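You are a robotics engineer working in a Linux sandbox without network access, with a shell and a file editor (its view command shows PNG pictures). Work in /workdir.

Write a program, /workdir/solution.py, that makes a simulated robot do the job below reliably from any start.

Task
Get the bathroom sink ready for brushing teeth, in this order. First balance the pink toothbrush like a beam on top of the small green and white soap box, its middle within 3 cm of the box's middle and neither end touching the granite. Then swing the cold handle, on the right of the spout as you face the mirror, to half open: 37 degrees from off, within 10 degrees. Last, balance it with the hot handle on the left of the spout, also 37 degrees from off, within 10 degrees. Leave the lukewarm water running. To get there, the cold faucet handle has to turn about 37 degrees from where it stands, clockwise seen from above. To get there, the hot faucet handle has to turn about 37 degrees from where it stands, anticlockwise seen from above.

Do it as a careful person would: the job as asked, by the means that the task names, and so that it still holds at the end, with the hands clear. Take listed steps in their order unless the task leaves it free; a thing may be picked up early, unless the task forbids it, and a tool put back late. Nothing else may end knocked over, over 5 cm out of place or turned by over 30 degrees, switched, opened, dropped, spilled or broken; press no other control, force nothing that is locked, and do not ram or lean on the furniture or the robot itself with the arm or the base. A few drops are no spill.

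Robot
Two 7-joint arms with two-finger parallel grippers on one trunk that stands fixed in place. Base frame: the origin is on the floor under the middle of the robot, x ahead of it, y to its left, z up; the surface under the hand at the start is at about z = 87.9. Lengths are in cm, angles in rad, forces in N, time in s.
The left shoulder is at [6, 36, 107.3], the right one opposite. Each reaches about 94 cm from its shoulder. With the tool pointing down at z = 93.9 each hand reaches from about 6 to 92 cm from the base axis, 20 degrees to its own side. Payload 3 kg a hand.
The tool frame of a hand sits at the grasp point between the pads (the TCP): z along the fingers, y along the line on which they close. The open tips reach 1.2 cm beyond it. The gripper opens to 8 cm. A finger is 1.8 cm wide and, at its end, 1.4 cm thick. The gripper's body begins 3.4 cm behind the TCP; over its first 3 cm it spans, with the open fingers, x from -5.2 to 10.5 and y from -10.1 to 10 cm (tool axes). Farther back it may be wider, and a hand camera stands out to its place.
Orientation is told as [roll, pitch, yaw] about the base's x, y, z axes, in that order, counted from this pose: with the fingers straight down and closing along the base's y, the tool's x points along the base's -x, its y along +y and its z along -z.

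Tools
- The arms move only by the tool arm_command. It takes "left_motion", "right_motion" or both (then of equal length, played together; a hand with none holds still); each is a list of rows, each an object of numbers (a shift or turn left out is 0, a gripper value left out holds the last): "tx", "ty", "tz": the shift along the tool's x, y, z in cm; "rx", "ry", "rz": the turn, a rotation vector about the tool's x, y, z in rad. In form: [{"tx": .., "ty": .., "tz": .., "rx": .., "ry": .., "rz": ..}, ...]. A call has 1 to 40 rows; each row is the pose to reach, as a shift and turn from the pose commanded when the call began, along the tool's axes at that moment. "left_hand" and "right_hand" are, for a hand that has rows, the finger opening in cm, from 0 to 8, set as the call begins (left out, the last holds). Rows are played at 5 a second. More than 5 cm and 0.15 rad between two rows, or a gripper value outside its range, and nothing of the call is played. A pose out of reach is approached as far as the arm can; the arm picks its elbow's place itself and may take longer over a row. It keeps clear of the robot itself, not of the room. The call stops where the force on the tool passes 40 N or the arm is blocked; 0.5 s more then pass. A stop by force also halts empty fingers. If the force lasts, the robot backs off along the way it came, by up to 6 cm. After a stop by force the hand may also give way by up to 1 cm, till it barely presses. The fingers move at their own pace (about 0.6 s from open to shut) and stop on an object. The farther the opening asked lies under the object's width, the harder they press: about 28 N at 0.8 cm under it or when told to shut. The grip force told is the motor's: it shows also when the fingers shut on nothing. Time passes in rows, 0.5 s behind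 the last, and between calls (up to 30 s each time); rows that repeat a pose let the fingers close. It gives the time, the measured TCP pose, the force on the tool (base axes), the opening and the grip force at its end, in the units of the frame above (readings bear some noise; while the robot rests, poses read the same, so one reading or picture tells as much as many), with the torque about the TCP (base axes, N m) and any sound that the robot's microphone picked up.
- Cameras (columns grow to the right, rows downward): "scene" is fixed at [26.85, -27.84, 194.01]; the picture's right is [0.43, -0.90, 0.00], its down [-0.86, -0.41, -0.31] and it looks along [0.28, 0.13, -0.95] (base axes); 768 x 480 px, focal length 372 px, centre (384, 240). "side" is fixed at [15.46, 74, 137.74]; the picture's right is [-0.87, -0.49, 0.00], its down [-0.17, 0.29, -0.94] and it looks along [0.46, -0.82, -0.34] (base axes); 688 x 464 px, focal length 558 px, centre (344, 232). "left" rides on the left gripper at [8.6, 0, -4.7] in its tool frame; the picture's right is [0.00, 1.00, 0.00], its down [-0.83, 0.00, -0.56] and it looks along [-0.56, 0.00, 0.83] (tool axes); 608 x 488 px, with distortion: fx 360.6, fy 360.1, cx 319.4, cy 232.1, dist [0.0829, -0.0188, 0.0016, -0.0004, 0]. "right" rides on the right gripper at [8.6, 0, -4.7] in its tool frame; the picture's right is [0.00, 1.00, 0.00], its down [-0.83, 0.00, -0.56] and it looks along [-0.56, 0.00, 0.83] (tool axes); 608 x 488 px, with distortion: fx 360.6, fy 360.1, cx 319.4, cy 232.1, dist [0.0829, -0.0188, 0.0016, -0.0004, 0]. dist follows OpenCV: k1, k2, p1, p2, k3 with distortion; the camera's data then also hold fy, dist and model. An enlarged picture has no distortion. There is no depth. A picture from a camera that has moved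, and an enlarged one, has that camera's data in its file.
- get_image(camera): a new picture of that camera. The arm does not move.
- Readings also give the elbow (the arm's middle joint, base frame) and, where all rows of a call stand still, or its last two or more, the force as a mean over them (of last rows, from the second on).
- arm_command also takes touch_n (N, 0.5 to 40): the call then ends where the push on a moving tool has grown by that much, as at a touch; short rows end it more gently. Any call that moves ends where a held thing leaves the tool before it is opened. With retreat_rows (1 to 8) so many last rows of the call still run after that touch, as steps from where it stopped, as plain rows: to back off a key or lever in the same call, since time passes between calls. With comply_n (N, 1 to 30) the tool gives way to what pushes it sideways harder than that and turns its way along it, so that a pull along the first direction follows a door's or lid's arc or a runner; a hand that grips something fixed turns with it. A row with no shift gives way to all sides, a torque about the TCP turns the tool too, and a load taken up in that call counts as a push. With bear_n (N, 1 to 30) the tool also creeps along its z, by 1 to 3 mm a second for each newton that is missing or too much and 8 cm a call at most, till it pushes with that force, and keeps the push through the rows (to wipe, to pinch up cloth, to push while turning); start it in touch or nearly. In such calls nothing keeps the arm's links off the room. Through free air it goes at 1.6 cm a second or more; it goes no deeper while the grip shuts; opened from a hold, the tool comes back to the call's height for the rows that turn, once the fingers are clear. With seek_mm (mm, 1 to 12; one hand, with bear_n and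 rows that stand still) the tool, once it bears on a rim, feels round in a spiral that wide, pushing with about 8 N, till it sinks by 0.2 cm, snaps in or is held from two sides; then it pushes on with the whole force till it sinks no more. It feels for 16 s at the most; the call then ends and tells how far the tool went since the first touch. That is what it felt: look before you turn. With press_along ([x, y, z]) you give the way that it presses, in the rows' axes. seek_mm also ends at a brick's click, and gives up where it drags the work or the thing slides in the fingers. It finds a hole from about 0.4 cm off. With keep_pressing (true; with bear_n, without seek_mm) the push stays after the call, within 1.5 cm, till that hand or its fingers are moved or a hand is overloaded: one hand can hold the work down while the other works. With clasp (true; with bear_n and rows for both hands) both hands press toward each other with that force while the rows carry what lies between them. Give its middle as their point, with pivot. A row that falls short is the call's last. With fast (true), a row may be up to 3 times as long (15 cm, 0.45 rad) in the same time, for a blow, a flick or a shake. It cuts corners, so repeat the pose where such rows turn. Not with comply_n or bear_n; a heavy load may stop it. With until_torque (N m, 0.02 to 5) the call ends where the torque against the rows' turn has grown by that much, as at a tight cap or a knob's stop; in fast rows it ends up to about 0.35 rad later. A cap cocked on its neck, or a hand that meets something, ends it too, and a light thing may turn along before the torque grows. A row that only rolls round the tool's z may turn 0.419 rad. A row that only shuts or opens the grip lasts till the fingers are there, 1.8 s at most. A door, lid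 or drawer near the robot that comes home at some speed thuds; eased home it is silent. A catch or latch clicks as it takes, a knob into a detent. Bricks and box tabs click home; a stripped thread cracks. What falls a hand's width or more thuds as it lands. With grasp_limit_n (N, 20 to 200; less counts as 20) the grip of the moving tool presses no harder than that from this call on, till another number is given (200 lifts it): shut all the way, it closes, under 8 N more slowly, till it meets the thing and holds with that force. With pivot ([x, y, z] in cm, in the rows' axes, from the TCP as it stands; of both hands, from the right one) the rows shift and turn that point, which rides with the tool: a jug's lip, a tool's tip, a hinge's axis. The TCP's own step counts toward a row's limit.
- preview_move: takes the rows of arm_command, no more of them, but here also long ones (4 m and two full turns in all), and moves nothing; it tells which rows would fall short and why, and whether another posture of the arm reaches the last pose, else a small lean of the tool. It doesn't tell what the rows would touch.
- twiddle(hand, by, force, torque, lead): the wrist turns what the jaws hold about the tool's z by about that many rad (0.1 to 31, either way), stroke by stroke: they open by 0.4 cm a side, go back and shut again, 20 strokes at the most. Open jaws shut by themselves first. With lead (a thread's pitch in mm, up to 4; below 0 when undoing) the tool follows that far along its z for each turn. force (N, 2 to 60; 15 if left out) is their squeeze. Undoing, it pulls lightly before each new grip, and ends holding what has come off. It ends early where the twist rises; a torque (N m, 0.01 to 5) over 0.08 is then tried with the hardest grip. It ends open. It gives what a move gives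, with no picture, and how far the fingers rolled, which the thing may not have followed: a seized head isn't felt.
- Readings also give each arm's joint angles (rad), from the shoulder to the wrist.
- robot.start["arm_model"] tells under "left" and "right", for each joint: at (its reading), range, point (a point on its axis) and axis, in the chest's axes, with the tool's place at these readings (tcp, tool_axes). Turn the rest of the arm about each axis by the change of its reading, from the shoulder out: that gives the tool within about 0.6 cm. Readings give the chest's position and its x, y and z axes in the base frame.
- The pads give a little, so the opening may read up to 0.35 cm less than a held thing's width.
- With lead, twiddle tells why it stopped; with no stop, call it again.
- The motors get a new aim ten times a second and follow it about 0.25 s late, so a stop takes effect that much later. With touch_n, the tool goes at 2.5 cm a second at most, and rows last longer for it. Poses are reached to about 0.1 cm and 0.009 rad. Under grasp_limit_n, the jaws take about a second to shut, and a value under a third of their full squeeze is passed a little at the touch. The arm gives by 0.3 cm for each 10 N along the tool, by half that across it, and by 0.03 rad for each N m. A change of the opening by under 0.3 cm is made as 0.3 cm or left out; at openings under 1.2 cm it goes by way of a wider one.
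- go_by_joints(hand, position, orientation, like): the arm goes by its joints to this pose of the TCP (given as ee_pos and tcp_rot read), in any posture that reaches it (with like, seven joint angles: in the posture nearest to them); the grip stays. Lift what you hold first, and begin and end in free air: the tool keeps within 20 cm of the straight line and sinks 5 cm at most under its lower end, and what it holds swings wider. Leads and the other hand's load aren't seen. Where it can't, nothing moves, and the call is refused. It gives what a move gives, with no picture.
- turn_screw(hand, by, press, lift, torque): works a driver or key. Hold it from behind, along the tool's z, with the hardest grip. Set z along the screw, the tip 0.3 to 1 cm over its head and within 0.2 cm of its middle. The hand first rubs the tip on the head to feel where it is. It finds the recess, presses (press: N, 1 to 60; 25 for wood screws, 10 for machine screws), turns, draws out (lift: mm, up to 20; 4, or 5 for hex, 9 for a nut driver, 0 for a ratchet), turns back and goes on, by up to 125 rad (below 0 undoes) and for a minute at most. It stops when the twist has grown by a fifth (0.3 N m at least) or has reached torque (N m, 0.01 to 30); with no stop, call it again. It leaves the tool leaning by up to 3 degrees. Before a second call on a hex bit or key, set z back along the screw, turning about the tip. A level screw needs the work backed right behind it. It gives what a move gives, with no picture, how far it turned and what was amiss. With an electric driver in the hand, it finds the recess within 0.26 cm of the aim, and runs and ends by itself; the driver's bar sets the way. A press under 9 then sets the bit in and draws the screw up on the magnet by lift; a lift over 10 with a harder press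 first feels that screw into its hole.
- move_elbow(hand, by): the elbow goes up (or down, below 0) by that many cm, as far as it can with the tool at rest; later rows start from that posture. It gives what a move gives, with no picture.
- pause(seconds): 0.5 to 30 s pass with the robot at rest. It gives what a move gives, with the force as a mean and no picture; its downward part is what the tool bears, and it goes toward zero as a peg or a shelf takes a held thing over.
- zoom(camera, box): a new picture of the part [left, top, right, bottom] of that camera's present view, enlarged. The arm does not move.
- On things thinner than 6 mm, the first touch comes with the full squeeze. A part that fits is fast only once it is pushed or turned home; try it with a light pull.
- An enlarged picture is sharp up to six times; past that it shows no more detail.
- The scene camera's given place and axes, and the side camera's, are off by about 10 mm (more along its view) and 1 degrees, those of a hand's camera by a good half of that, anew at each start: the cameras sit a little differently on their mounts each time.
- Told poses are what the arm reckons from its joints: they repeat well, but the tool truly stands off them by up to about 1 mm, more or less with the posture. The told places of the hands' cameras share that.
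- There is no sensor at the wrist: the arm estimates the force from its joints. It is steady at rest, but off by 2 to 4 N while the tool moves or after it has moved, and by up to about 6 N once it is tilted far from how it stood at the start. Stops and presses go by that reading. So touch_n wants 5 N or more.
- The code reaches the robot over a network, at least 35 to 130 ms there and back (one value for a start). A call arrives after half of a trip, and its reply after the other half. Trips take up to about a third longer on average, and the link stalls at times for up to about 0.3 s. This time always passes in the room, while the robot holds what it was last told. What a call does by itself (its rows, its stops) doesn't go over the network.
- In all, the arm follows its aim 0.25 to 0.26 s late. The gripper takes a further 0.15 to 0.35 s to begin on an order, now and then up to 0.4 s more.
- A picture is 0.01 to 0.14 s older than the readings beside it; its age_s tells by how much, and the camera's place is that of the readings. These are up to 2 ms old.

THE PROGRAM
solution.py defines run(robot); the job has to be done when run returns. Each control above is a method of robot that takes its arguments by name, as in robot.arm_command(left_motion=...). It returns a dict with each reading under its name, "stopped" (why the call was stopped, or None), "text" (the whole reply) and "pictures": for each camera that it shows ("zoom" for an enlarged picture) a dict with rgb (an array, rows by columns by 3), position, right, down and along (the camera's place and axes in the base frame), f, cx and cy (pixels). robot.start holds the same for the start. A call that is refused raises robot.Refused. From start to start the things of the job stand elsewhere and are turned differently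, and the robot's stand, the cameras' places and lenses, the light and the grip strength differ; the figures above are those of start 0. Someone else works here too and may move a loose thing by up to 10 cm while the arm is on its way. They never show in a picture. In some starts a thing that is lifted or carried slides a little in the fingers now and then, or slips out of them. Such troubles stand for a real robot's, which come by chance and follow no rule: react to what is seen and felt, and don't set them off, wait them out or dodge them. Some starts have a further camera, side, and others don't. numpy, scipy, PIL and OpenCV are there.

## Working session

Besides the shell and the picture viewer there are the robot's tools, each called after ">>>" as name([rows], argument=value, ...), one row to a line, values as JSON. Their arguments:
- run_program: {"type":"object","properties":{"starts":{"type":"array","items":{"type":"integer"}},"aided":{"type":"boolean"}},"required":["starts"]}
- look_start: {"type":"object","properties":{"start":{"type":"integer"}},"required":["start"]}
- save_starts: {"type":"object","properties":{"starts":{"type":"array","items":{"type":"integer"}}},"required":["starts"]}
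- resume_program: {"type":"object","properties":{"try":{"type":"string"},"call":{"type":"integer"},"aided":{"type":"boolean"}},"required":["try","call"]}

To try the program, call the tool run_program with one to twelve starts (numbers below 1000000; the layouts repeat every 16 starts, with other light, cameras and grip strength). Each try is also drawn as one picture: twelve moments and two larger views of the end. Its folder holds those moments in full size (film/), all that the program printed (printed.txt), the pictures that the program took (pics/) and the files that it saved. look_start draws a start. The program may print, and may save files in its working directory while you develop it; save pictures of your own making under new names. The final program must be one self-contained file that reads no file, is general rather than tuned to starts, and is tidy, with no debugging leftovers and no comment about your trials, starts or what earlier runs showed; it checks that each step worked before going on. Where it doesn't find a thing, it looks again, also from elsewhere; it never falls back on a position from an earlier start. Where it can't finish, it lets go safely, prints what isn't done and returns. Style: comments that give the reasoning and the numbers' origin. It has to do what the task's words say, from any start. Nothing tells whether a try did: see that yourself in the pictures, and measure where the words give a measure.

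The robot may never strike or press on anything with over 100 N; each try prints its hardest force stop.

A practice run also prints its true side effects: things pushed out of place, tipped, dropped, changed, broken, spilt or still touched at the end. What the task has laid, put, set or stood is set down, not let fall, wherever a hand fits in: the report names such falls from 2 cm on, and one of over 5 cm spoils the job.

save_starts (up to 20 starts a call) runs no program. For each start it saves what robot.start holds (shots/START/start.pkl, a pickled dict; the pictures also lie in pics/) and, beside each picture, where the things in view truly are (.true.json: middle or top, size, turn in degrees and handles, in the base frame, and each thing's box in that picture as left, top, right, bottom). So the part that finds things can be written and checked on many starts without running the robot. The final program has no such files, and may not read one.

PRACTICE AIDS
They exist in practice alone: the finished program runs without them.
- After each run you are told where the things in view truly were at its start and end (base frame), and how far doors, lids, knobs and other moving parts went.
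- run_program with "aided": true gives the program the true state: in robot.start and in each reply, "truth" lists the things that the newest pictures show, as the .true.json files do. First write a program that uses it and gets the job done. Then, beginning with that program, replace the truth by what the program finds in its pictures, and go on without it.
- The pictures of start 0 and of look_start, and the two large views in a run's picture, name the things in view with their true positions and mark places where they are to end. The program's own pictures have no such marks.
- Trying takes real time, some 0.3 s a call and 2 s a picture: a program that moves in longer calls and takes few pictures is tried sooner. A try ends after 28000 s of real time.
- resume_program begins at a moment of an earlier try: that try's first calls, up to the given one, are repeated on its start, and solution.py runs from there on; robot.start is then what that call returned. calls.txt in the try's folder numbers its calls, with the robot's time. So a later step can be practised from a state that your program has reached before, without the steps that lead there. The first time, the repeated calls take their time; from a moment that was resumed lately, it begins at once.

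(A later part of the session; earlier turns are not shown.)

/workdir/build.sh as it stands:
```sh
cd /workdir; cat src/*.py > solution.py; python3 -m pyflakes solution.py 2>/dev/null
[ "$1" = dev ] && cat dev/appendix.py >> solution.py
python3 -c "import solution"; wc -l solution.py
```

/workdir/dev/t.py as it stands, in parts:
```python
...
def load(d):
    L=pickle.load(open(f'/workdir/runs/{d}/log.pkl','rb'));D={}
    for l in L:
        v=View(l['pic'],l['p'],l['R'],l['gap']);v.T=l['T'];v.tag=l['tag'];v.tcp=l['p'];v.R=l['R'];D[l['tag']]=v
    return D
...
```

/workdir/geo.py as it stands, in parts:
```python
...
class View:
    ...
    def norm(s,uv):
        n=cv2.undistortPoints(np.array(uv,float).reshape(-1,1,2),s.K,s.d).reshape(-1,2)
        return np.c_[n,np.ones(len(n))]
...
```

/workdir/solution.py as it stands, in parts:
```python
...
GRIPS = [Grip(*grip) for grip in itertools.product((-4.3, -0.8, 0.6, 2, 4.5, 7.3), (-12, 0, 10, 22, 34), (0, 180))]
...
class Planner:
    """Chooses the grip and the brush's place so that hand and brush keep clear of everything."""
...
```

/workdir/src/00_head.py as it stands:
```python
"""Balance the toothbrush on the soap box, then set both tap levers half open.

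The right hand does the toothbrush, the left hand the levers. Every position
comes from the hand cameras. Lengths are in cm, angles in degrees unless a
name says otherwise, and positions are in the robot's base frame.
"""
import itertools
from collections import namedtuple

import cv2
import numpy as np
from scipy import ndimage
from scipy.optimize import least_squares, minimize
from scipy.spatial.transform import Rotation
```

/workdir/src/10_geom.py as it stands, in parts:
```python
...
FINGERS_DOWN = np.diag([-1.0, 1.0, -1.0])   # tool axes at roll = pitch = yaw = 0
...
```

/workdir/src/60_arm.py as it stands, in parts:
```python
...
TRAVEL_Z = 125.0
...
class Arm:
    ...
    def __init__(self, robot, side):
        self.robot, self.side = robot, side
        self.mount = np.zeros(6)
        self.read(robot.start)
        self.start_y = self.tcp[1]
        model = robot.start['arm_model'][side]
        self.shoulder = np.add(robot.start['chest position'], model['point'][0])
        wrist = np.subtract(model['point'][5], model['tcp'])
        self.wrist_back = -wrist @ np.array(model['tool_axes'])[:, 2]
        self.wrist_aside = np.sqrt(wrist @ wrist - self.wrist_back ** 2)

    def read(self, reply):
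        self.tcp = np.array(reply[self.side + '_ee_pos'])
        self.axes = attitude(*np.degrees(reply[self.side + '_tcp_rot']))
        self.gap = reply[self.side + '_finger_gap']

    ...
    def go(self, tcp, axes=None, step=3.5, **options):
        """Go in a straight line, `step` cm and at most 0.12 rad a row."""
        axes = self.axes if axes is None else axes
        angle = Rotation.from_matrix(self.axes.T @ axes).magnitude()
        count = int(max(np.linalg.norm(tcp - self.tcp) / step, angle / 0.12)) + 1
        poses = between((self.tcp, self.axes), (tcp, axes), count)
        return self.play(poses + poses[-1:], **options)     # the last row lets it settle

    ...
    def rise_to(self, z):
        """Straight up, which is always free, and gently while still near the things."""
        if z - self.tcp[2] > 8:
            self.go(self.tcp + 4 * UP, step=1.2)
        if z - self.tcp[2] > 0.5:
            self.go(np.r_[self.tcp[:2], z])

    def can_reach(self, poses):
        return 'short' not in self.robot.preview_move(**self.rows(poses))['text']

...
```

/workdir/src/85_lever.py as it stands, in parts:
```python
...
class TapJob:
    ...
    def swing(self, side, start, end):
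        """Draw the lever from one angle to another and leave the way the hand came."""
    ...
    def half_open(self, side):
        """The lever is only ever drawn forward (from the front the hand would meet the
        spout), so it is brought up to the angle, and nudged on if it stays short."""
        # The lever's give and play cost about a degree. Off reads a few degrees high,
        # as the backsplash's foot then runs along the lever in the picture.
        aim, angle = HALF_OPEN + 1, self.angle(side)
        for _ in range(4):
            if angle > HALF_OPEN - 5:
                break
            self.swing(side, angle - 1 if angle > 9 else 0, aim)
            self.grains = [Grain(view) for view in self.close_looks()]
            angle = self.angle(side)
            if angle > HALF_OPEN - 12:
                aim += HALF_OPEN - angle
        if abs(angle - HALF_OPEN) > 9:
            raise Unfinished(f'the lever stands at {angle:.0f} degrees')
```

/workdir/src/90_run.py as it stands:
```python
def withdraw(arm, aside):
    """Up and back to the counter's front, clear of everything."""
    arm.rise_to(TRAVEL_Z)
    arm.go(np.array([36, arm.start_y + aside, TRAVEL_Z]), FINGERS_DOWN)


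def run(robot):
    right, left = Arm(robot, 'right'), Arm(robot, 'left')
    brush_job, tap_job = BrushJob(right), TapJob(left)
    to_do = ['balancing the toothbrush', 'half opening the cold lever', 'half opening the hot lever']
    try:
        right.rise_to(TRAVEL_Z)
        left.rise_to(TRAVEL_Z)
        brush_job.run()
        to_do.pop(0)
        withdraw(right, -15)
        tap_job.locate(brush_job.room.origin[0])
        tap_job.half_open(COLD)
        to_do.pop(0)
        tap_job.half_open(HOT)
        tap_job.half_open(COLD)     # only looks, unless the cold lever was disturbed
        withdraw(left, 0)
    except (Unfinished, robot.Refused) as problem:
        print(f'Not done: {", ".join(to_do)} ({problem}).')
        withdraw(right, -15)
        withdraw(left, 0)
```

```bash
cd /workdir; cat > dev/fk.py <<'E'
import pickle,numpy as np,glob
from scipy.spatial.transform import Rotation as Ro
np.set_printoptions(precision=2,suppress=True,linewidth=200)
st=pickle.load(open('/workdir/shots/14/start.pkl','rb'))
def fk(q,side='left'):
    m=st['arm_model'][side]; pts=np.array(m['point'],float); ax=np.array(m['axis'],float); tcp=np.array(m['tcp'],float); R=np.array(m['tool_axes'])
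    for i in range(7):
        r=Ro.from_rotvec(ax[i]/np.linalg.norm(ax[i])*(q[i]-m['at'][i])).as_matrix()
        p=pts[i].copy(); pts[i+1:]=p+(pts[i+1:]-p)@r.T; ax[i+1:]=ax[i+1:]@r.T; tcp=p+r@(tcp-p); R=r@R
    c=np.array(st['chest position'])
    return tcp+c,pts[3]+c,pts[5]+c,R
E
python3 - <<'E'
exec(open('/workdir/dev/fk.py').read())
home=np.array([0.54,-0.29,0.16,1.93,0.04,1.51,0.69])
for a in ([-0.48,-0.59,1.22,2.38,1.14,0.44,1.43],[-1.35,-0.61,2.03,2.05,1.53,0.32,1.05],[-1.7,-0.54,2.05,1.4,0.48,1.49,0.37]):
    a=np.array(a)
    for s in np.linspace(0,1,6): print(*[x.round(1) for x in fk(a+(home-a)*s)[:3]])
    print()
E
grep -n "go_by_joints" -r runs/*/calls.txt | head -3; python3 - <<'E'
import pickle
st=pickle.load(open('/workdir/shots/14/start.pkl','rb'))
print([k for k in st])
for s in range(16):
    st=pickle.load(open(f'/workdir/shots/{s}/start.pkl','rb'))
    print(s,st['left_ee_pos'],st['left_joint angles'],st['right_ee_pos'],st['right_joint angles'])
E
```

```text
[ 47.5  -2.  111.7] [ -3.9  22.1 135.1] [ 29.3   5.  123. ]
[ 43.8  -5.6 116.9] [ -3.8  26.  136.8] [ 28.6   5.  129.6]
[ 40.9  -6.1 120.7] [ -2.7  29.5 138.1] [ 28.6   6.  135.2]
[ 39.4  -4.  123.1] [ -0.8  32.3 139. ] [ 29.7   7.6 139.8]
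[ 39.4  -0.1 124.2] [  1.6  34.4 139.6] [ 31.5   9.2 143.1]
[ 40.7   5.1 124.5] [  4.3  35.5 139.9] [ 34.   10.4 145.3]

[ 58.2  -5.4 100.4] [  8.6  13.8 131.1] [ 40.   -1.3 113. ]
[ 52.3 -11.9 112.3] [  3.2  17.3 133.9] [ 35.8  -2.3 124.1]
[ 45.7 -12.8 121.1] [  0.   22.4 136.4] [ 31.9  -0.4 133.9]
[ 41.2  -9.  125.9] [ -0.6  27.9 138.2] [ 30.1   3.5 140.9]
[ 39.8  -2.5 126.6] [  1.1  32.5 139.4] [ 31.    7.7 144.6]
[ 40.7   5.1 124.5] [  4.3  35.5 139.9] [ 34.   10.4 145.3]

[ 58.7  -3.2 115.6] [ 15.8  17.6 132.4] [ 50.7  -0.  136.4]
[ 52.3  -3.9 122.7] [  8.9  18.6 134.8] [ 42.   -1.2 142.4]
[ 46.8  -2.3 128.4] [  3.8  22.3 136.8] [ 35.3   1.3 147.4]
[ 43.2   0.8 130.9] [  1.4  27.3 138.4] [ 32.    5.5 149.8]
[ 41.6   3.6 129.5] [  1.8  32.1 139.4] [ 32.1   9.1 149.1]
[ 40.7   5.1 124.5] [  4.3  35.5 139.9] [ 34.   10.4 145.3]

['stopped', 'text', 'time', 'left_ee_pos', 'left_tcp_rot', 'left_ft_force', 'left_moment', 'left_finger_gap', 'left_finger_force', 'left_joint angles', 'left_elbow', 'right_ee_pos', 'right_tcp_rot', 'right_ft_force', 'right_moment', 'right_finger_gap', 'right_finger_force', 'right_joint angles', 'right_elbow', 'chest position', 'chest axes', 'pictures', 'arm_model']
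0 [53.89, 26.52, 120.67] [0.101, -0.234, 0.084, 1.979, 0.019, 1.395, 0.178] [50.05, -21.28, 116.39] [0.154, -0.305, 0.15, 2.157, 0.047, 1.286, 0.284]
1 [53.32, 37.33, 119.58] [-0.009, -0.279, -0.017, 2.054, -0.005, 1.365, -0.024] [63.46, -9.37, 121.29] [0.358, 0.25, 0.093, 1.377, -0.023, 1.517, 0.449]
2 [50.84, 21.48, 119.0] [0.143, -0.288, 0.148, 2.073, 0.042, 1.354, 0.276] [58.93, -16.72, 117.28] [0.267, 0.002, 0.084, 1.803, -0.002, 1.339, 0.351]
3 [58.13, 26.02, 121.3] [0.096, -0.099, 0.087, 1.819, 0.009, 1.422, 0.185] [50.27, -11.69, 120.05] [0.377, -0.182, 0.113, 1.939, 0.021, 1.382, 0.487]
4 [47.68, 33.67, 111.35] [0.031, -0.429, 0.021, 2.402, 0.009, 1.169, 0.047] [50.83, -12.66, 112.82] [0.389, -0.164, 0.086, 2.107, 0.016, 1.197, 0.469]
5 [64.81, 17.64, 117.21] [0.232, 0.173, 0.079, 1.587, -0.016, 1.382, 0.309] [59.32, -21.23, 117.29] [0.187, -0.03, 0.082, 1.841, 0.003, 1.33, 0.269]
6 [62.7, 28.41, 117.56] [0.058, 0.026, 0.077, 1.766, -0.002, 1.347, 0.134] [54.04, -11.48, 118.96] [0.377, -0.075, 0.091, 1.852, 0.007, 1.365, 0.468]
7 [63.57, 27.04, 117.4] [0.099, 0.061, 0.058, 1.728, -0.003, 1.353, 0.157] [64.47, -13.1, 114.91] [0.284, 0.215, 0.099, 1.59, -0.023, 1.339, 0.389]
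8 [53.35, 37.53, 111.75] [-0.044, -0.255, 0.009, 2.229, 0.003, 1.169, -0.037] [65.47, -13.66, 113.56] [0.291, 0.241, 0.077, 1.588, -0.019, 1.314, 0.372]
9 [49.02, 32.59, 112.23] [-0.019, -0.391, 0.089, 2.344, 0.037, 1.187, 0.047] [61.38, -18.31, 111.53] [0.23, 0.073, 0.082, 1.862, -0.007, 1.208, 0.316]
10 [47.79, 32.88, 114.93] [0.035, -0.442, 0.033, 2.32, 0.016, 1.262, 0.059] [63.37, -23.87, 112.4] [0.126, 0.084, 0.087, 1.826, -0.007, 1.232, 0.216]
11 [56.85, 35.66, 112.87] [0.01, -0.157, -0.003, 2.1, 0.0, 1.199, 0.005] [67.33, -13.01, 116.52] [0.3, 0.312, 0.072, 1.41, -0.023, 1.419, 0.372]
12 [55.89, 38.47, 113.08] [-0.047, -0.183, -0.002, 2.121, 0.0, 1.204, -0.051] [50.89, -10.49, 113.58] [0.412, -0.136, 0.099, 2.058, 0.014, 1.218, 0.506]
13 [46.93, 37.5, 115.12] [-0.019, -0.471, -0.016, 2.34, -0.007, 1.272, -0.031] [48.44, -1.94, 112.49] [0.585, -0.045, 0.091, 1.981, 0.003, 1.208, 0.672]
14 [33.41, 3.54, 112.38] [0.728, -0.414, 0.126, 2.36, 0.056, 1.194, 0.824] [40.45, -32.14, 113.8] [0.012, -0.679, 0.082, 2.525, 0.052, 1.292, 0.061]
15 [50.18, 32.45, 118.67] [0.03, -0.372, 0.042, 2.164, 0.017, 1.349, 0.066] [50.23, -14.49, 110.92] [0.342, -0.195, 0.105, 2.189, 0.023, 1.147, 0.436]
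```

```bash
cd /workdir; python3 - <<'E'
import re
p='src/60_arm.py'; s=open(p).read()
s=s.replace("""        self.start_y = self.tcp[1]
""","""        self.start_y, self.start_joints = self.tcp[1], robot.start[side + '_joint angles']
""")
s=s.replace("""    def can_reach(self, poses):
""","""    def withdraw(self, aside=0):
        \"\"\"Up and back to the counter's front, clear of everything.\"\"\"
        self.rise_to(TRAVEL_Z)
        self.go(np.array([36, self.start_y + aside, TRAVEL_Z]), FINGERS_DOWN)

    def unwind(self):
        \"\"\"Back over the basin, in the posture that the arm began with.

        A steeply tilted hand leaves the shoulder's joints wound against each other.
        Straight moves would then throw the elbow outward, where a side wall may stand.
        \"\"\"
        self.rise_to(TRAVEL_Z)
        with suppress(self.robot.Refused):
            self.read(self.robot.go_by_joints(hand=self.side, position=[42, float(self.start_y), TRAVEL_Z],
                                              orientation=[0, 0, 0], like=list(self.start_joints)))

    def can_reach(self, poses):
""")
open(p,'w').write(s)
p='src/00_head.py'; s=open(p).read()
s=s.replace("from collections import namedtuple\n","from collections import namedtuple\nfrom contextlib import suppress\n")
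open(p,'w').write(s)
p='src/85_lever.py'; s=open(p).read()
s=s.replace("""            self.swing(side, angle - 1 if angle > 9 else 0, aim)
""","""            self.swing(side, angle - 1 if angle > 9 else 0, aim)
            self.arm.unwind()
""")
open(p,'w').write(s)
p='src/90_run.py'; s=open(p).read()
s=s[s.index('def run(robot)'):].replace('withdraw(right, -15)','right.withdraw(-15)').replace('withdraw(left, 0)','left.withdraw()')
open(p,'w').write(s)
E
sh build.sh dev; cat src/90_run.py
```

```text
1124 solution.py
def run(robot):
    right, left = Arm(robot, 'right'), Arm(robot, 'left')
    brush_job, tap_job = BrushJob(right), TapJob(left)
    to_do = ['balancing the toothbrush', 'half opening the cold lever', 'half opening the hot lever']
    try:
        right.rise_to(TRAVEL_Z)
        left.rise_to(TRAVEL_Z)
        brush_job.run()
        to_do.pop(0)
        right.withdraw(-15)
        tap_job.locate(brush_job.room.origin[0])
        tap_job.half_open(COLD)
        to_do.pop(0)
        tap_job.half_open(HOT)
        tap_job.half_open(COLD)     # only looks, unless the cold lever was disturbed
        left.withdraw()
    except (Unfinished, robot.Refused) as problem:
        print(f'Not done: {", ".join(to_do)} ({problem}).')
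        right.withdraw(-15)
        left.withdraw()
```

>>> run_program(starts=[14,46,13,5])

```text
start 14: the program ran to its end; ended at 180 s after 114 calls; force stops 0; side effects: none; picture: runs/014_start14/film.png
truly, at the start (base frame, cm): pink toothbrush middle [48.9, -64.3, 88.6], turned 180.0 degrees; bar soap box middle [63.5, -57.5, 89.5], turned 30.0 degrees; cold faucet handle middle [67.7, -3.8, 94.4], turned to 0.0 degrees (shut 0.0, open 75.0); hot faucet handle middle [67.7, 9.0, 94.4], turned to 0.0 degrees (shut 0.0, open 75.0); orange washcloth middle [33.5, -37.3, 89.0], its own corners [[42.5, -27.1, 88.2], [40.9, -26.8, 88.7], [40.9, -26.5, 89.3], [42.6, -28.7, 89.7]], 27% lying open; mini hair clip jaw middle [46.5, -29.2, 88.4], turned to -0.0 degrees (shut 0.0, open 55.0); mini hair clip middle [46.8, -29.4, 88.4], turned -110.0 degrees; mini hair clip jaw middle [49.9, -34.0, 88.4], turned to -0.0 degrees (shut 0.0, open 55.0); mini hair clip middle [50.0, -34.4, 88.4], turned -170.0 degrees; tall plastic cup middle [61.5, -32.6, 96.3], turned -125.0 degrees; lilac soap pump middle [68.4, -22.1, 104.4], slid to -0.0 (shut 0.0, open 1.3); blue soap pump middle [64.7, -12.9, 107.2], slid to -0.0 (shut 0.0, open 1.3); bathroom spray trigger middle [54.4, 31.8, 108.7], turned to -0.0 degrees (shut 0.0, open 22.0); lilac soap bottle middle [69.0, -22.6, 94.7], turned -130.0 degrees; blue soap bottle middle [65.2, -13.5, 96.1], turned -145.0 degrees; wipes tub lid middle [45.7, 42.7, 109.4], turned to -0.0 degrees (shut 0.0, open 120.0)
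truly, at the end (base frame, cm): pink toothbrush middle [62.7, -58.0, 91.8], turned -151.0 degrees; bar soap box middle [63.5, -57.5, 89.5], turned 30.0 degrees; cold faucet handle middle [67.0, -3.5, 94.4], turned to 36.2 degrees (shut 0.0, open 75.0); hot faucet handle middle [67.0, 8.7, 94.4], turned to 37.1 degrees (shut 0.0, open 75.0); orange washcloth middle [33.5, -37.3, 89.0], its own corners [[42.5, -27.1, 88.2], [40.9, -26.8, 88.7], [40.9, -26.5, 89.3], [42.6, -28.7, 89.7]], 27% lying open; bathroom spray trigger middle [54.4, 31.8, 108.7], turned to -0.0 degrees (shut 0.0, open 22.0); blue soap pump middle [64.7, -12.9, 107.2], slid to -0.0 (shut 0.0, open 1.3); mini hair clip middle [50.0, -34.4, 88.4], turned -170.0 degrees; tall plastic cup middle [61.5, -32.6, 96.3], turned -125.0 degrees; mini hair clip jaw middle [49.9, -34.0, 88.4], turned to -0.0 degrees (shut 0.0, open 55.0); mini hair clip jaw middle [46.5, -29.2, 88.4], turned to -0.0 degrees (shut 0.0, open 55.0); mini hair clip middle [46.8, -29.4, 88.4], turned -110.0 degrees; wipes tub lid middle [45.7, 42.7, 109.4], turned to -0.0 degrees (shut 0.0, open 120.0); paper towel roll middle [53.4, -81.4, 102.3], turned 180.0 degrees
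truly, parts that move: cold faucet handle turns from 0 (shut) to 75 (open) degrees: 0 at the start, 0 to 36.2 on the way, 36.2 at the end; hot faucet handle turns from 0 (shut) to 75 (open) degrees: 0 at the start, 0 to 37.1 on the way, 37.1 at the end; mini hair clip jaw turns from 0 (shut) to 55 (open) degrees: -0 at the start, -0 to -0 on the way, -0 at the end; mini hair clip jaw turns from 0 (shut) to 55 (open) degrees: -0 at the start, -0 to -0 on the way, -0 at the end; lilac soap pump slides from 0 (shut) to 13 (open) mm: -0 at the start, -0 to -0 on the way, -0 at the end; blue soap pump slides from 0 (shut) to 13 (open) mm: -0 at the start, -0 to -0 on the way, -0 at the end; bathroom spray trigger turns from 0 (shut) to 22 (open) degrees: -0 at the start, -0 to -0 on the way, -0 at the end; wipes tub lid turns from 0 (shut) to 120 (open) degrees: -0 at the start, -0 to -0 on the way, -0 at the end
[10] find_brush Brush[ 48.88 -64.46  88.39] h-0.3 p-0.0
[10] find_box Box[ 63.37 -57.74  91.14] 30
[12] plan 0.15 Grip0.6 z[ 0.  0. -1.] cam-1 Brush[ 62.61 -58.12  91.59] h29.7 p0.0 True
[14] pick Brush[ 48.83 -64.45  88.39] h-0.1 p-0.0
[15] box_match 0.99
[25] find_brush Brush[ 62.9  -58.18  91.59] h29.2 p0.0
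[25] find_box Box[ 63.37 -57.74  91.14] 30
elbow out [np.float64(44.21), np.float64(38.99)]

start 46: the program ran to its end; ended at 169 s after 114 calls; force stops 0; side effects: none; picture: runs/014_start46/film.png
truly, at the start (base frame, cm): pink toothbrush middle [48.9, -64.3, 88.6], turned -180.0 degrees; bar soap box middle [63.5, -57.5, 89.5], turned 30.0 degrees; cold faucet handle middle [67.7, -3.8, 94.4], turned to 0.0 degrees (shut 0.0, open 75.0); hot faucet handle middle [67.7, 9.0, 94.4], turned to 0.0 degrees (shut 0.0, open 75.0); tall plastic cup middle [61.5, -32.6, 96.3], turned -125.0 degrees; mini hair clip middle [46.9, -29.4, 88.4], turned -110.0 degrees; mini hair clip jaw middle [46.5, -29.2, 88.4], turned to -0.0 degrees (shut 0.0, open 55.0); mini hair clip jaw middle [50.0, -34.0, 88.4], turned to -0.0 degrees (shut 0.0, open 55.0); mini hair clip middle [50.0, -34.4, 88.4], turned -170.0 degrees; lilac soap pump middle [68.4, -22.1, 104.4], slid to -0.0 (shut 0.0, open 1.3); blue soap pump middle [64.7, -12.9, 107.2], slid to -0.0 (shut 0.0, open 1.3); orange washcloth middle [33.5, -37.2, 89.0], its own corners [[42.5, -27.1, 88.2], [40.9, -26.8, 88.7], [40.9, -26.5, 89.3], [42.6, -28.7, 89.7]], 27% lying open; bathroom spray trigger middle [54.3, 31.8, 108.7], turned to -0.0 degrees (shut 0.0, open 22.0); lilac soap bottle middle [69.0, -22.6, 94.7], turned -130.0 degrees; blue soap bottle middle [65.2, -13.5, 96.1], turned -145.0 degrees; sink drain lift rod middle [70.9, 2.6, 95.1], slid to -0.0 (shut 0.0, open 2.4)
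truly, at the end (base frame, cm): pink toothbrush middle [62.8, -58.0, 91.8], turned -150.0 degrees; bar soap box middle [63.5, -57.5, 89.5], turned 30.0 degrees; cold faucet handle middle [67.0, -3.5, 94.4], turned to 39.1 degrees (shut 0.0, open 75.0); hot faucet handle middle [67.0, 8.7, 94.4], turned to 37.6 degrees (shut 0.0, open 75.0); bathroom spray trigger middle [54.3, 31.8, 108.7], turned to -0.0 degrees (shut 0.0, open 22.0); orange washcloth middle [33.5, -37.2, 89.0], its own corners [[42.5, -27.1, 88.2], [40.9, -26.8, 88.7], [40.9, -26.5, 89.3], [42.6, -28.7, 89.7]], 27% lying open; blue soap pump middle [64.7, -12.9, 107.2], slid to -0.0 (shut 0.0, open 1.3); mini hair clip middle [50.0, -34.4, 88.4], turned -170.0 degrees; tall plastic cup middle [61.5, -32.6, 96.3], turned -125.0 degrees; mini hair clip jaw middle [50.0, -34.0, 88.4], turned to -0.0 degrees (shut 0.0, open 55.0); mini hair clip jaw middle [46.5, -29.2, 88.4], turned to -0.0 degrees (shut 0.0, open 55.0); mini hair clip middle [46.9, -29.4, 88.4], turned -110.0 degrees; paper towel roll middle [53.4, -81.4, 102.3], turned -180.0 degrees
truly, parts that move: cold faucet handle turns from 0 (shut) to 75 (open) degrees: 0 at the start, 0 to 39.1 on the way, 39.1 at the end; hot faucet handle turns from 0 (shut) to 75 (open) degrees: 0 at the start, 0 to 37.6 on the way, 37.6 at the end; mini hair clip jaw turns from 0 (shut) to 55 (open) degrees: -0 at the start, -0 to -0 on the way, -0 at the end; mini hair clip jaw turns from 0 (shut) to 55 (open) degrees: -0 at the start, -0 to -0 on the way, -0 at the end; lilac soap pump slides from 0 (shut) to 13 (open) mm: -0 at the start, -0 to -0 on the way, -0 at the end; blue soap pump slides from 0 (shut) to 13 (open) mm: -0 at the start, -0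 to -0 on the way, -0 at the end; bathroom spray trigger turns from 0 (shut) to 22 (open) degrees: -0 at the start, -0 to -0 on the way, -0 at the end; sink drain lift rod slides from 0 (shut) to 24 (open) mm: -0 at the start, -0 to -0 on the way, -0 at the end
[10] find_brush Brush[ 48.97 -64.29  88.43] h-0.1 p-0.0
[10] find_box Box[ 63.49 -57.54  91.18] 30
[12] plan 0.16 Grip0.6 z[ 0.  0. -1.] cam-1 Brush[ 62.73 -57.92  91.63] h29.9 p0.0 True
[14] pick Brush[ 48.9  -64.32  88.43] h-0.0 p-0.0
[15] box_match 0.98
[25] find_brush Brush[ 62.93 -57.94  91.63] h29.5 p0.0
[25] find_box Box[ 63.49 -57.54  91.18] 30
elbow out [np.float64(44.12), np.float64(37.9)]

start 13: the program ran to its end; ended at 173 s after 114 calls; force stops 0; side effects: none; picture: runs/014_start13/film.png
truly, at the start (base frame, cm): pink toothbrush middle [48.0, -35.9, 88.6], turned -180.0 degrees; bar soap box middle [62.5, -19.5, 89.5], turned -77.0 degrees; cold faucet handle middle [67.7, 26.2, 94.4], turned to 0.0 degrees (shut 0.0, open 75.0); hot faucet handle middle [67.7, 39.0, 94.4], turned to 0.0 degrees (shut 0.0, open 75.0); tall plastic cup middle [61.5, -2.6, 96.3], turned -125.0 degrees; lilac soap pump middle [68.4, 7.9, 104.4], slid to -0.0 (shut 0.0, open 1.3); mini hair clip jaw middle [50.0, -4.0, 88.4], turned to -0.0 degrees (shut 0.0, open 55.0); mini hair clip middle [50.0, -4.4, 88.4], turned -170.0 degrees; mini hair clip middle [46.9, 0.6, 88.4], turned -110.0 degrees; mini hair clip jaw middle [46.5, 0.8, 88.4], turned to -0.0 degrees (shut 0.0, open 55.0); blue soap pump middle [64.7, 17.1, 107.2], slid to -0.0 (shut 0.0, open 1.3); orange washcloth middle [33.5, -7.2, 89.0], its own corners [[42.5, 2.9, 88.2], [40.9, 3.2, 88.7], [40.9, 3.5,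 89.3], [42.6, 1.3, 89.7]], 27% lying open; lilac soap bottle middle [69.0, 7.4, 94.7], turned -130.0 degrees; blue soap bottle middle [65.2, 16.5, 96.1], turned -145.0 degrees; sink drain lift rod middle [70.9, 32.6, 95.1], slid to -0.0 (shut 0.0, open 2.4); bathroom spray middle [56.2, 65.0, 100.9], turned -30.0 degrees
truly, at the end (base frame, cm): pink toothbrush middle [61.6, -20.1, 91.8], turned -138.0 degrees; bar soap box middle [62.5, -19.5, 89.5], turned -77.0 degrees; cold faucet handle middle [67.0, 26.5, 94.4], turned to 37.2 degrees (shut 0.0, open 75.0); hot faucet handle middle [67.0, 38.7, 94.4], turned to 36.2 degrees (shut 0.0, open 75.0); bathroom spray trigger middle [54.3, 61.8, 108.7], turned to -0.0 degrees (shut 0.0, open 22.0); orange washcloth middle [33.5, -7.2, 89.0], its own corners [[42.5, 2.9, 88.2], [40.9, 3.2, 88.7], [40.9, 3.5, 89.3], [42.6, 1.3, 89.7]], 27% lying open; blue soap pump middle [64.7, 17.1, 107.2], slid to -0.0 (shut 0.0, open 1.3); mini hair clip middle [50.0, -4.4, 88.4], turned -170.0 degrees; tall plastic cup middle [61.5, -2.6, 96.3], turned -125.0 degrees; mini hair clip jaw middle [50.0, -4.0, 88.4], turned to -0.0 degrees (shut 0.0, open 55.0); mini hair clip jaw middle [46.5, 0.8, 88.4], turned to -0.0 degrees (shut 0.0, open 55.0); mini hair clip middle [46.9, 0.6, 88.4], turned -110.0 degrees; bathroom spray middle [56.2, 65.0, 100.9], turned -30.0 degrees; paper towel roll middle [53.4, -51.4, 102.3], turned -180.0 degrees; wipes tub middle [45.8, 72.7, 98.4], turned -80.0 degrees
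truly, parts that move: cold faucet handle turns from 0 (shut) to 75 (open) degrees: 0 at the start, 0 to 37.2 on the way, 37.2 at the end; hot faucet handle turns from 0 (shut) to 75 (open) degrees: 0 at the start, 0 to 36.2 on the way, 36.2 at the end; lilac soap pump slides from 0 (shut) to 13 (open) mm: -0 at the start, -0 to -0 on the way, -0 at the end; mini hair clip jaw turns from 0 (shut) to 55 (open) degrees: -0 at the start, -0 to -0 on the way, -0 at the end; mini hair clip jaw turns from 0 (shut) to 55 (open) degrees: -0 at the start, -0 to -0 on the way, -0 at the end; blue soap pump slides from 0 (shut) to 13 (open) mm: -0 at the start, -0 to -0 on the way, -0 at the end; sink drain lift rod slides from 0 (shut) to 24 (open) mm: -0 at the start, -0 to -0 on the way, -0 at the end; mini hair clip jaw turns from 0 (shut) to 55 (open) degrees: -0 at the start, -0 to -0 on the way, -0 at the end
[10] find_brush Brush[ 47.88 -36.08  88.38] h0.1 p-0.0
[10] find_box Box[ 62.26 -19.74  91.13] 282
[12] plan 0.20 Grip0.6 z[ 0.21  0.   -0.98] cam-1 Brush[ 61.5  -20.12  91.58] h42.1 p0.0 True
[14] pick Brush[ 47.79 -36.01  88.38] h0.1 p-0.0
[15] box_match 0.97
[25] find_brush Brush[ 61.54 -20.24  91.58] h42.1 p0.0
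[25] find_box Box[ 62.26 -19.74  91.13] 282
elbow out [np.float64(46.21), np.float64(38.41)]

start 5: the program ran to its end; ended at 167 s after 112 calls; force stops 0; side effects: none; picture: runs/014_start5/film.png
truly, at the start (base frame, cm): pink toothbrush middle [40.4, -43.3, 88.6], turned 180.0 degrees; bar soap box middle [65.6, -51.2, 89.5], turned 171.0 degrees; cold faucet handle middle [67.7, 6.2, 94.4], turned to 0.0 degrees (shut 0.0, open 75.0); hot faucet handle middle [67.7, 19.0, 94.4], turned to 0.0 degrees (shut 0.0, open 75.0); lilac soap pump middle [68.4, -12.1, 104.4], slid to -0.0 (shut 0.0, open 1.3); tall plastic cup middle [61.5, -22.6, 96.3], turned -125.0 degrees; blue soap pump middle [64.7, -2.9, 107.2], slid to -0.0 (shut 0.0, open 1.3); sink drain lift rod middle [70.9, 12.6, 95.1], slid to -0.0 (shut 0.0, open 2.4); lilac soap bottle middle [69.0, -12.6, 94.7], turned -130.0 degrees; bathroom spray trigger middle [54.4, 41.8, 108.7], turned to -0.0 degrees (shut 0.0, open 22.0); blue soap bottle middle [65.2, -3.5, 96.1], turned -145.0 degrees; bathroom spray middle [56.3, 45.0, 100.9], turned -30.0 degrees; glass spray middle [67.4, 50.0, 102.3], turned -20.0 degrees; orange washcloth middle [33.5, -27.3, 89.0], its own corners [[42.5, -17.1, 88.2], [40.9, -16.8, 88.7], [40.9, -16.5, 89.3], [42.6, -18.7, 89.7]], 27% lying open; wipes tub middle [45.8, 52.7, 98.4], turned -80.0 degrees
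truly, at the end (base frame, cm): pink toothbrush middle [64.2, -51.0, 91.8], turned 144.0 degrees; bar soap box middle [65.6, -51.2, 89.5], turned 171.0 degrees; cold faucet handle middle [67.0, 6.5, 94.4], turned to 38.7 degrees (shut 0.0, open 75.0); hot faucet handle middle [67.1, 18.7, 94.4], turned to 34.4 degrees (shut 0.0, open 75.0); bathroom spray trigger middle [54.4, 41.8, 108.7], turned to -0.0 degrees (shut 0.0, open 22.0); orange washcloth middle [33.5, -27.3, 89.0], its own corners [[42.5, -17.1, 88.2], [40.9, -16.8, 88.7], [40.9, -16.5, 89.3], [42.6, -18.7, 89.7]], 27% lying open; blue soap pump middle [64.7, -2.9, 107.2], slid to -0.0 (shut 0.0, open 1.3); tall plastic cup middle [61.5, -22.6, 96.3], turned -125.0 degrees; mini hair clip middle [50.0, -24.4, 88.4], turned -170.0 degrees; mini hair clip jaw middle [50.0, -24.0, 88.4], turned to -0.0 degrees (shut 0.0, open 55.0); mini hair clip jaw middle [46.5, -19.2, 88.4], turned to -0.0 degrees (shut 0.0, open 55.0); mini hair clip middle [46.8, -19.4, 88.4], turned -110.0 degrees; bathroom spray middle [56.3, 45.0, 100.9], turned -30.0 degrees; wipes tub middle [45.8, 52.7, 98.4], turned -80.0 degrees
truly, parts that move: cold faucet handle turns from 0 (shut) to 75 (open) degrees: 0 at the start, 0 to 38.7 on the way, 38.7 at the end; hot faucet handle turns from 0 (shut) to 75 (open) degrees: 0 at the start, 0 to 34.4 on the way, 34.4 at the end; lilac soap pump slides from 0 (shut) to 13 (open) mm: -0 at the start, -0 to -0 on the way, -0 at the end; blue soap pump slides from 0 (shut) to 13 (open) mm: -0 at the start, -0 to -0 on the way, -0 at the end; sink drain lift rod slides from 0 (shut) to 24 (open) mm: -0 at the start, -0 to -0 on the way, -0 at the end; bathroom spray trigger turns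 from 0 (shut) to 22 (open) degrees: -0 at the start, -0 to -0 on the way, -0 at the end; mini hair clip jaw turns from 0 (shut) to 55 (open) degrees: -0 at the start, -0 to -0 on the way, -0 at the end; mini hair clip jaw turns from 0 (shut) to 55 (open) degrees: -0 at the start, -0 to -0 on the way, -0 at the end
[10] find_brush Brush[ 40.33 -43.38  88.38] h-0.0 p-0.0
[10] find_box Box[ 65.68 -51.23  91.13] 174
[12] plan 0.49 Grip-0.8 z[ 0.  0. -1.] cam-1 Brush[ 64.16 -50.85  91.58] h-36.0 p-0.0 True
[14] pick Brush[ 40.28 -43.35  88.38] h-0.1 p-0.0
[15] box_match 0.92
[25] find_brush Brush[ 64.31 -51.06  91.58] h-35.9 p0.0
[25] find_box Box[ 65.68 -51.23  91.13] 174
elbow out [np.float64(45.29), np.float64(40.58)]
```

```bash
cd /workdir; python3 - <<'E'
import pickle,numpy as np
np.set_printoptions(precision=2,suppress=True,linewidth=200)
for d in ('014_start14','014_start46'):
  P=pickle.load(open(f'runs/{d}/poses.pkl','rb'))
  for i,p in enumerate(P):
    if p[0]=='left' and i>63: print(i,p[1].round(1),p[3].round(1),p[4])
E
```

```text
64 [69.4 12.8 98.6] [ 22.6  29.3 134.6] [ 0.41  0.32 -0.06  2.   -0.32  0.43  0.63]
65 [66.1 12.8 98.3] [ 20.5  29.9 135.9] [ 0.43  0.25 -0.07  2.12 -0.36  0.39  0.68]
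66 [66.6 13.2 98.6] [ 20.6  29.9 135.9] [ 0.43  0.25 -0.07  2.11 -0.36  0.39  0.67]
67 [ 64.3  13.2 104.2] [ 16.7  31.5 137.8] [ 0.43  0.11 -0.05  2.15 -0.33  0.5   0.65]
68 [ 58.4  13.4 119.1] [  7.9  35.1 139.9] [ 0.46 -0.19 -0.01  2.11 -0.24  0.84  0.57]
69 [ 58.4  13.3 124.9] [  7.6  35.2 139.9] [ 0.46 -0.2   0.    1.97 -0.22  0.99  0.54]
70 [ 42.    3.5 125.1] [  6.2  35.  139.9] [ 0.64 -0.23  0.08  1.86  0.02  1.51  0.72]
71 [ 58.9  -3.4 115.9] [ 20.6  25.6 134.6] [ 0.59  0.33  0.06  1.41 -0.02  1.41  0.65]
72 [ 58.8   8.7 115.9] [ 16.1  30.8 137.9] [ 0.48  0.1  -0.    1.71  0.    1.33  0.48]
73 [ 58.7   8.6 119.9] [ 16.2  30.7 137.9] [0.48 0.1  0.   1.61 0.   1.43 0.48]
74 [ 58.8   8.6 125. ] [ 16.9  30.4 137.6] [0.47 0.13 0.01 1.44 0.   1.57 0.48]
75 [ 36.    3.6 125.1] [  2.4  37.3 139.7] [ 0.65 -0.36  0.14  1.99  0.05  1.51  0.78]
64 [69.3 13.  98.4] [ 22.5  29.3 134.7] [ 0.41  0.32 -0.07  2.01 -0.32  0.42  0.63]
65 [65.8 13.  98.3] [ 20.3  29.9 136. ] [ 0.45  0.24 -0.08  2.13 -0.37  0.39  0.69]
66 [66.4 13.4 98.4] [ 20.5  30.  135.9] [ 0.43  0.25 -0.07  2.12 -0.35  0.38  0.66]
67 [ 64.1  13.4 104. ] [ 16.6  31.6 137.9] [ 0.44  0.1  -0.06  2.16 -0.33  0.49  0.65]
68 [ 58.   13.3 118.9] [  7.7  35.3 139.9] [ 0.46 -0.2  -0.01  2.12 -0.26  0.84  0.59]
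69 [ 58.1  13.3 125. ] [  7.4  35.3 139.9] [ 0.46 -0.21 -0.    1.97 -0.23  0.99  0.55]
70 [ 42.    5.  125.1] [  5.5  35.6 140. ] [ 0.63 -0.26  0.07  1.89  0.02  1.5   0.7 ]
71 [ 58.7  -3.2 115.6] [ 20.4  25.8 134.8] [ 0.59  0.32  0.06  1.43 -0.02  1.4   0.65]
72 [ 58.6   8.7 115.9] [ 16.   30.8 138. ] [ 0.48  0.1   0.    1.72 -0.    1.32  0.48]
73 [ 58.6   8.7 120. ] [ 16.   30.8 137.9] [ 0.47  0.1   0.01  1.61 -0.01  1.43  0.48]
74 [ 58.6   8.8 125. ] [ 16.7  30.5 137.7] [ 0.47  0.12  0.01  1.46 -0.01  1.56  0.48]
75 [ 36.    5.  125.1] [  1.7  37.9 139.6] [ 0.64 -0.4   0.13  2.02  0.05  1.52  0.75]
```

View /workdir/runs/014_start14/film.png

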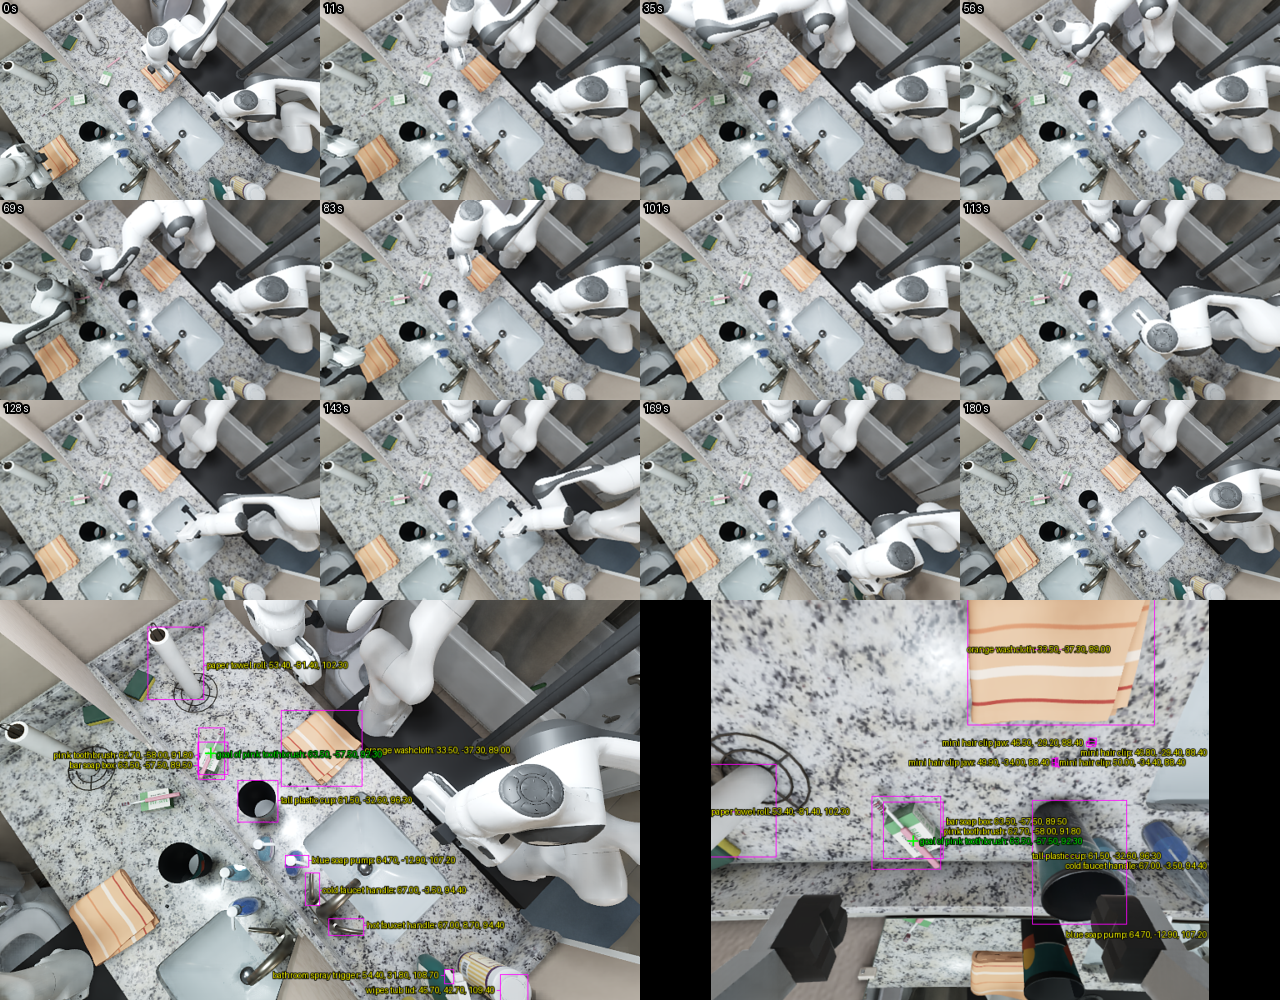

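```bash
cd /workdir; cat > dev/force.py <<'E'


# ---- forced branches, development only ----
_run2 = run
def run(robot):
    global GRIPS, find_box
    key = round(robot.start['right_ee_pos'][0], 1), round(robot.start['right_ee_pos'][1])
    case = {(63.5, -9): 'neck', (58.9, -17): 'butt', (50.8, -13): 'p22', (61.4, -18): 'p34', (63.4, -24): 'half', (67.3, -13): 'box'}.get(key)
    print('case', case, key)
    pitch = lambda g: round(abs(np.degrees(np.arcsin(g.axes[0, 2]))))
    keep = {'neck': lambda g: g.tcp[0] < -4, 'butt': lambda g: g.tcp[0] > 7, 'p22': lambda g: g.tcp[0] == 4.5 and pitch(g) == 22, 'p34': lambda g: pitch(g) == 34}.get(case)
    if keep: GRIPS = [g for g in GRIPS if keep(g)]
    if case == 'half':
        old, n = Planner.plan, [0]
        def plan(self, brush, grips):
            n[0] += 1
            if n[0] == 1:
                carry = self.carry_risk
                self.carry_risk = lambda grip, start, goal: 9 if goal.middle[2] > self.box.top[2] or np.linalg.norm(goal.middle - start.middle) < 6 else carry(grip, start, goal)
            return old(self, brush, grips)
        Planner.plan = plan
    if case == 'box':
        oldb, m = find_box, [0]
        def find_box(*a):
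            m[0] += 1
            b = oldb(*a)
            return b._replace(top=b.top + [-1, -2.5, 0]) if m[0] == 1 else b
    _run2(robot)
E
sh build.sh dev; cat dev/force.py >> solution.py; python3 -c "import solution"
```

```text
1124 solution.py
```

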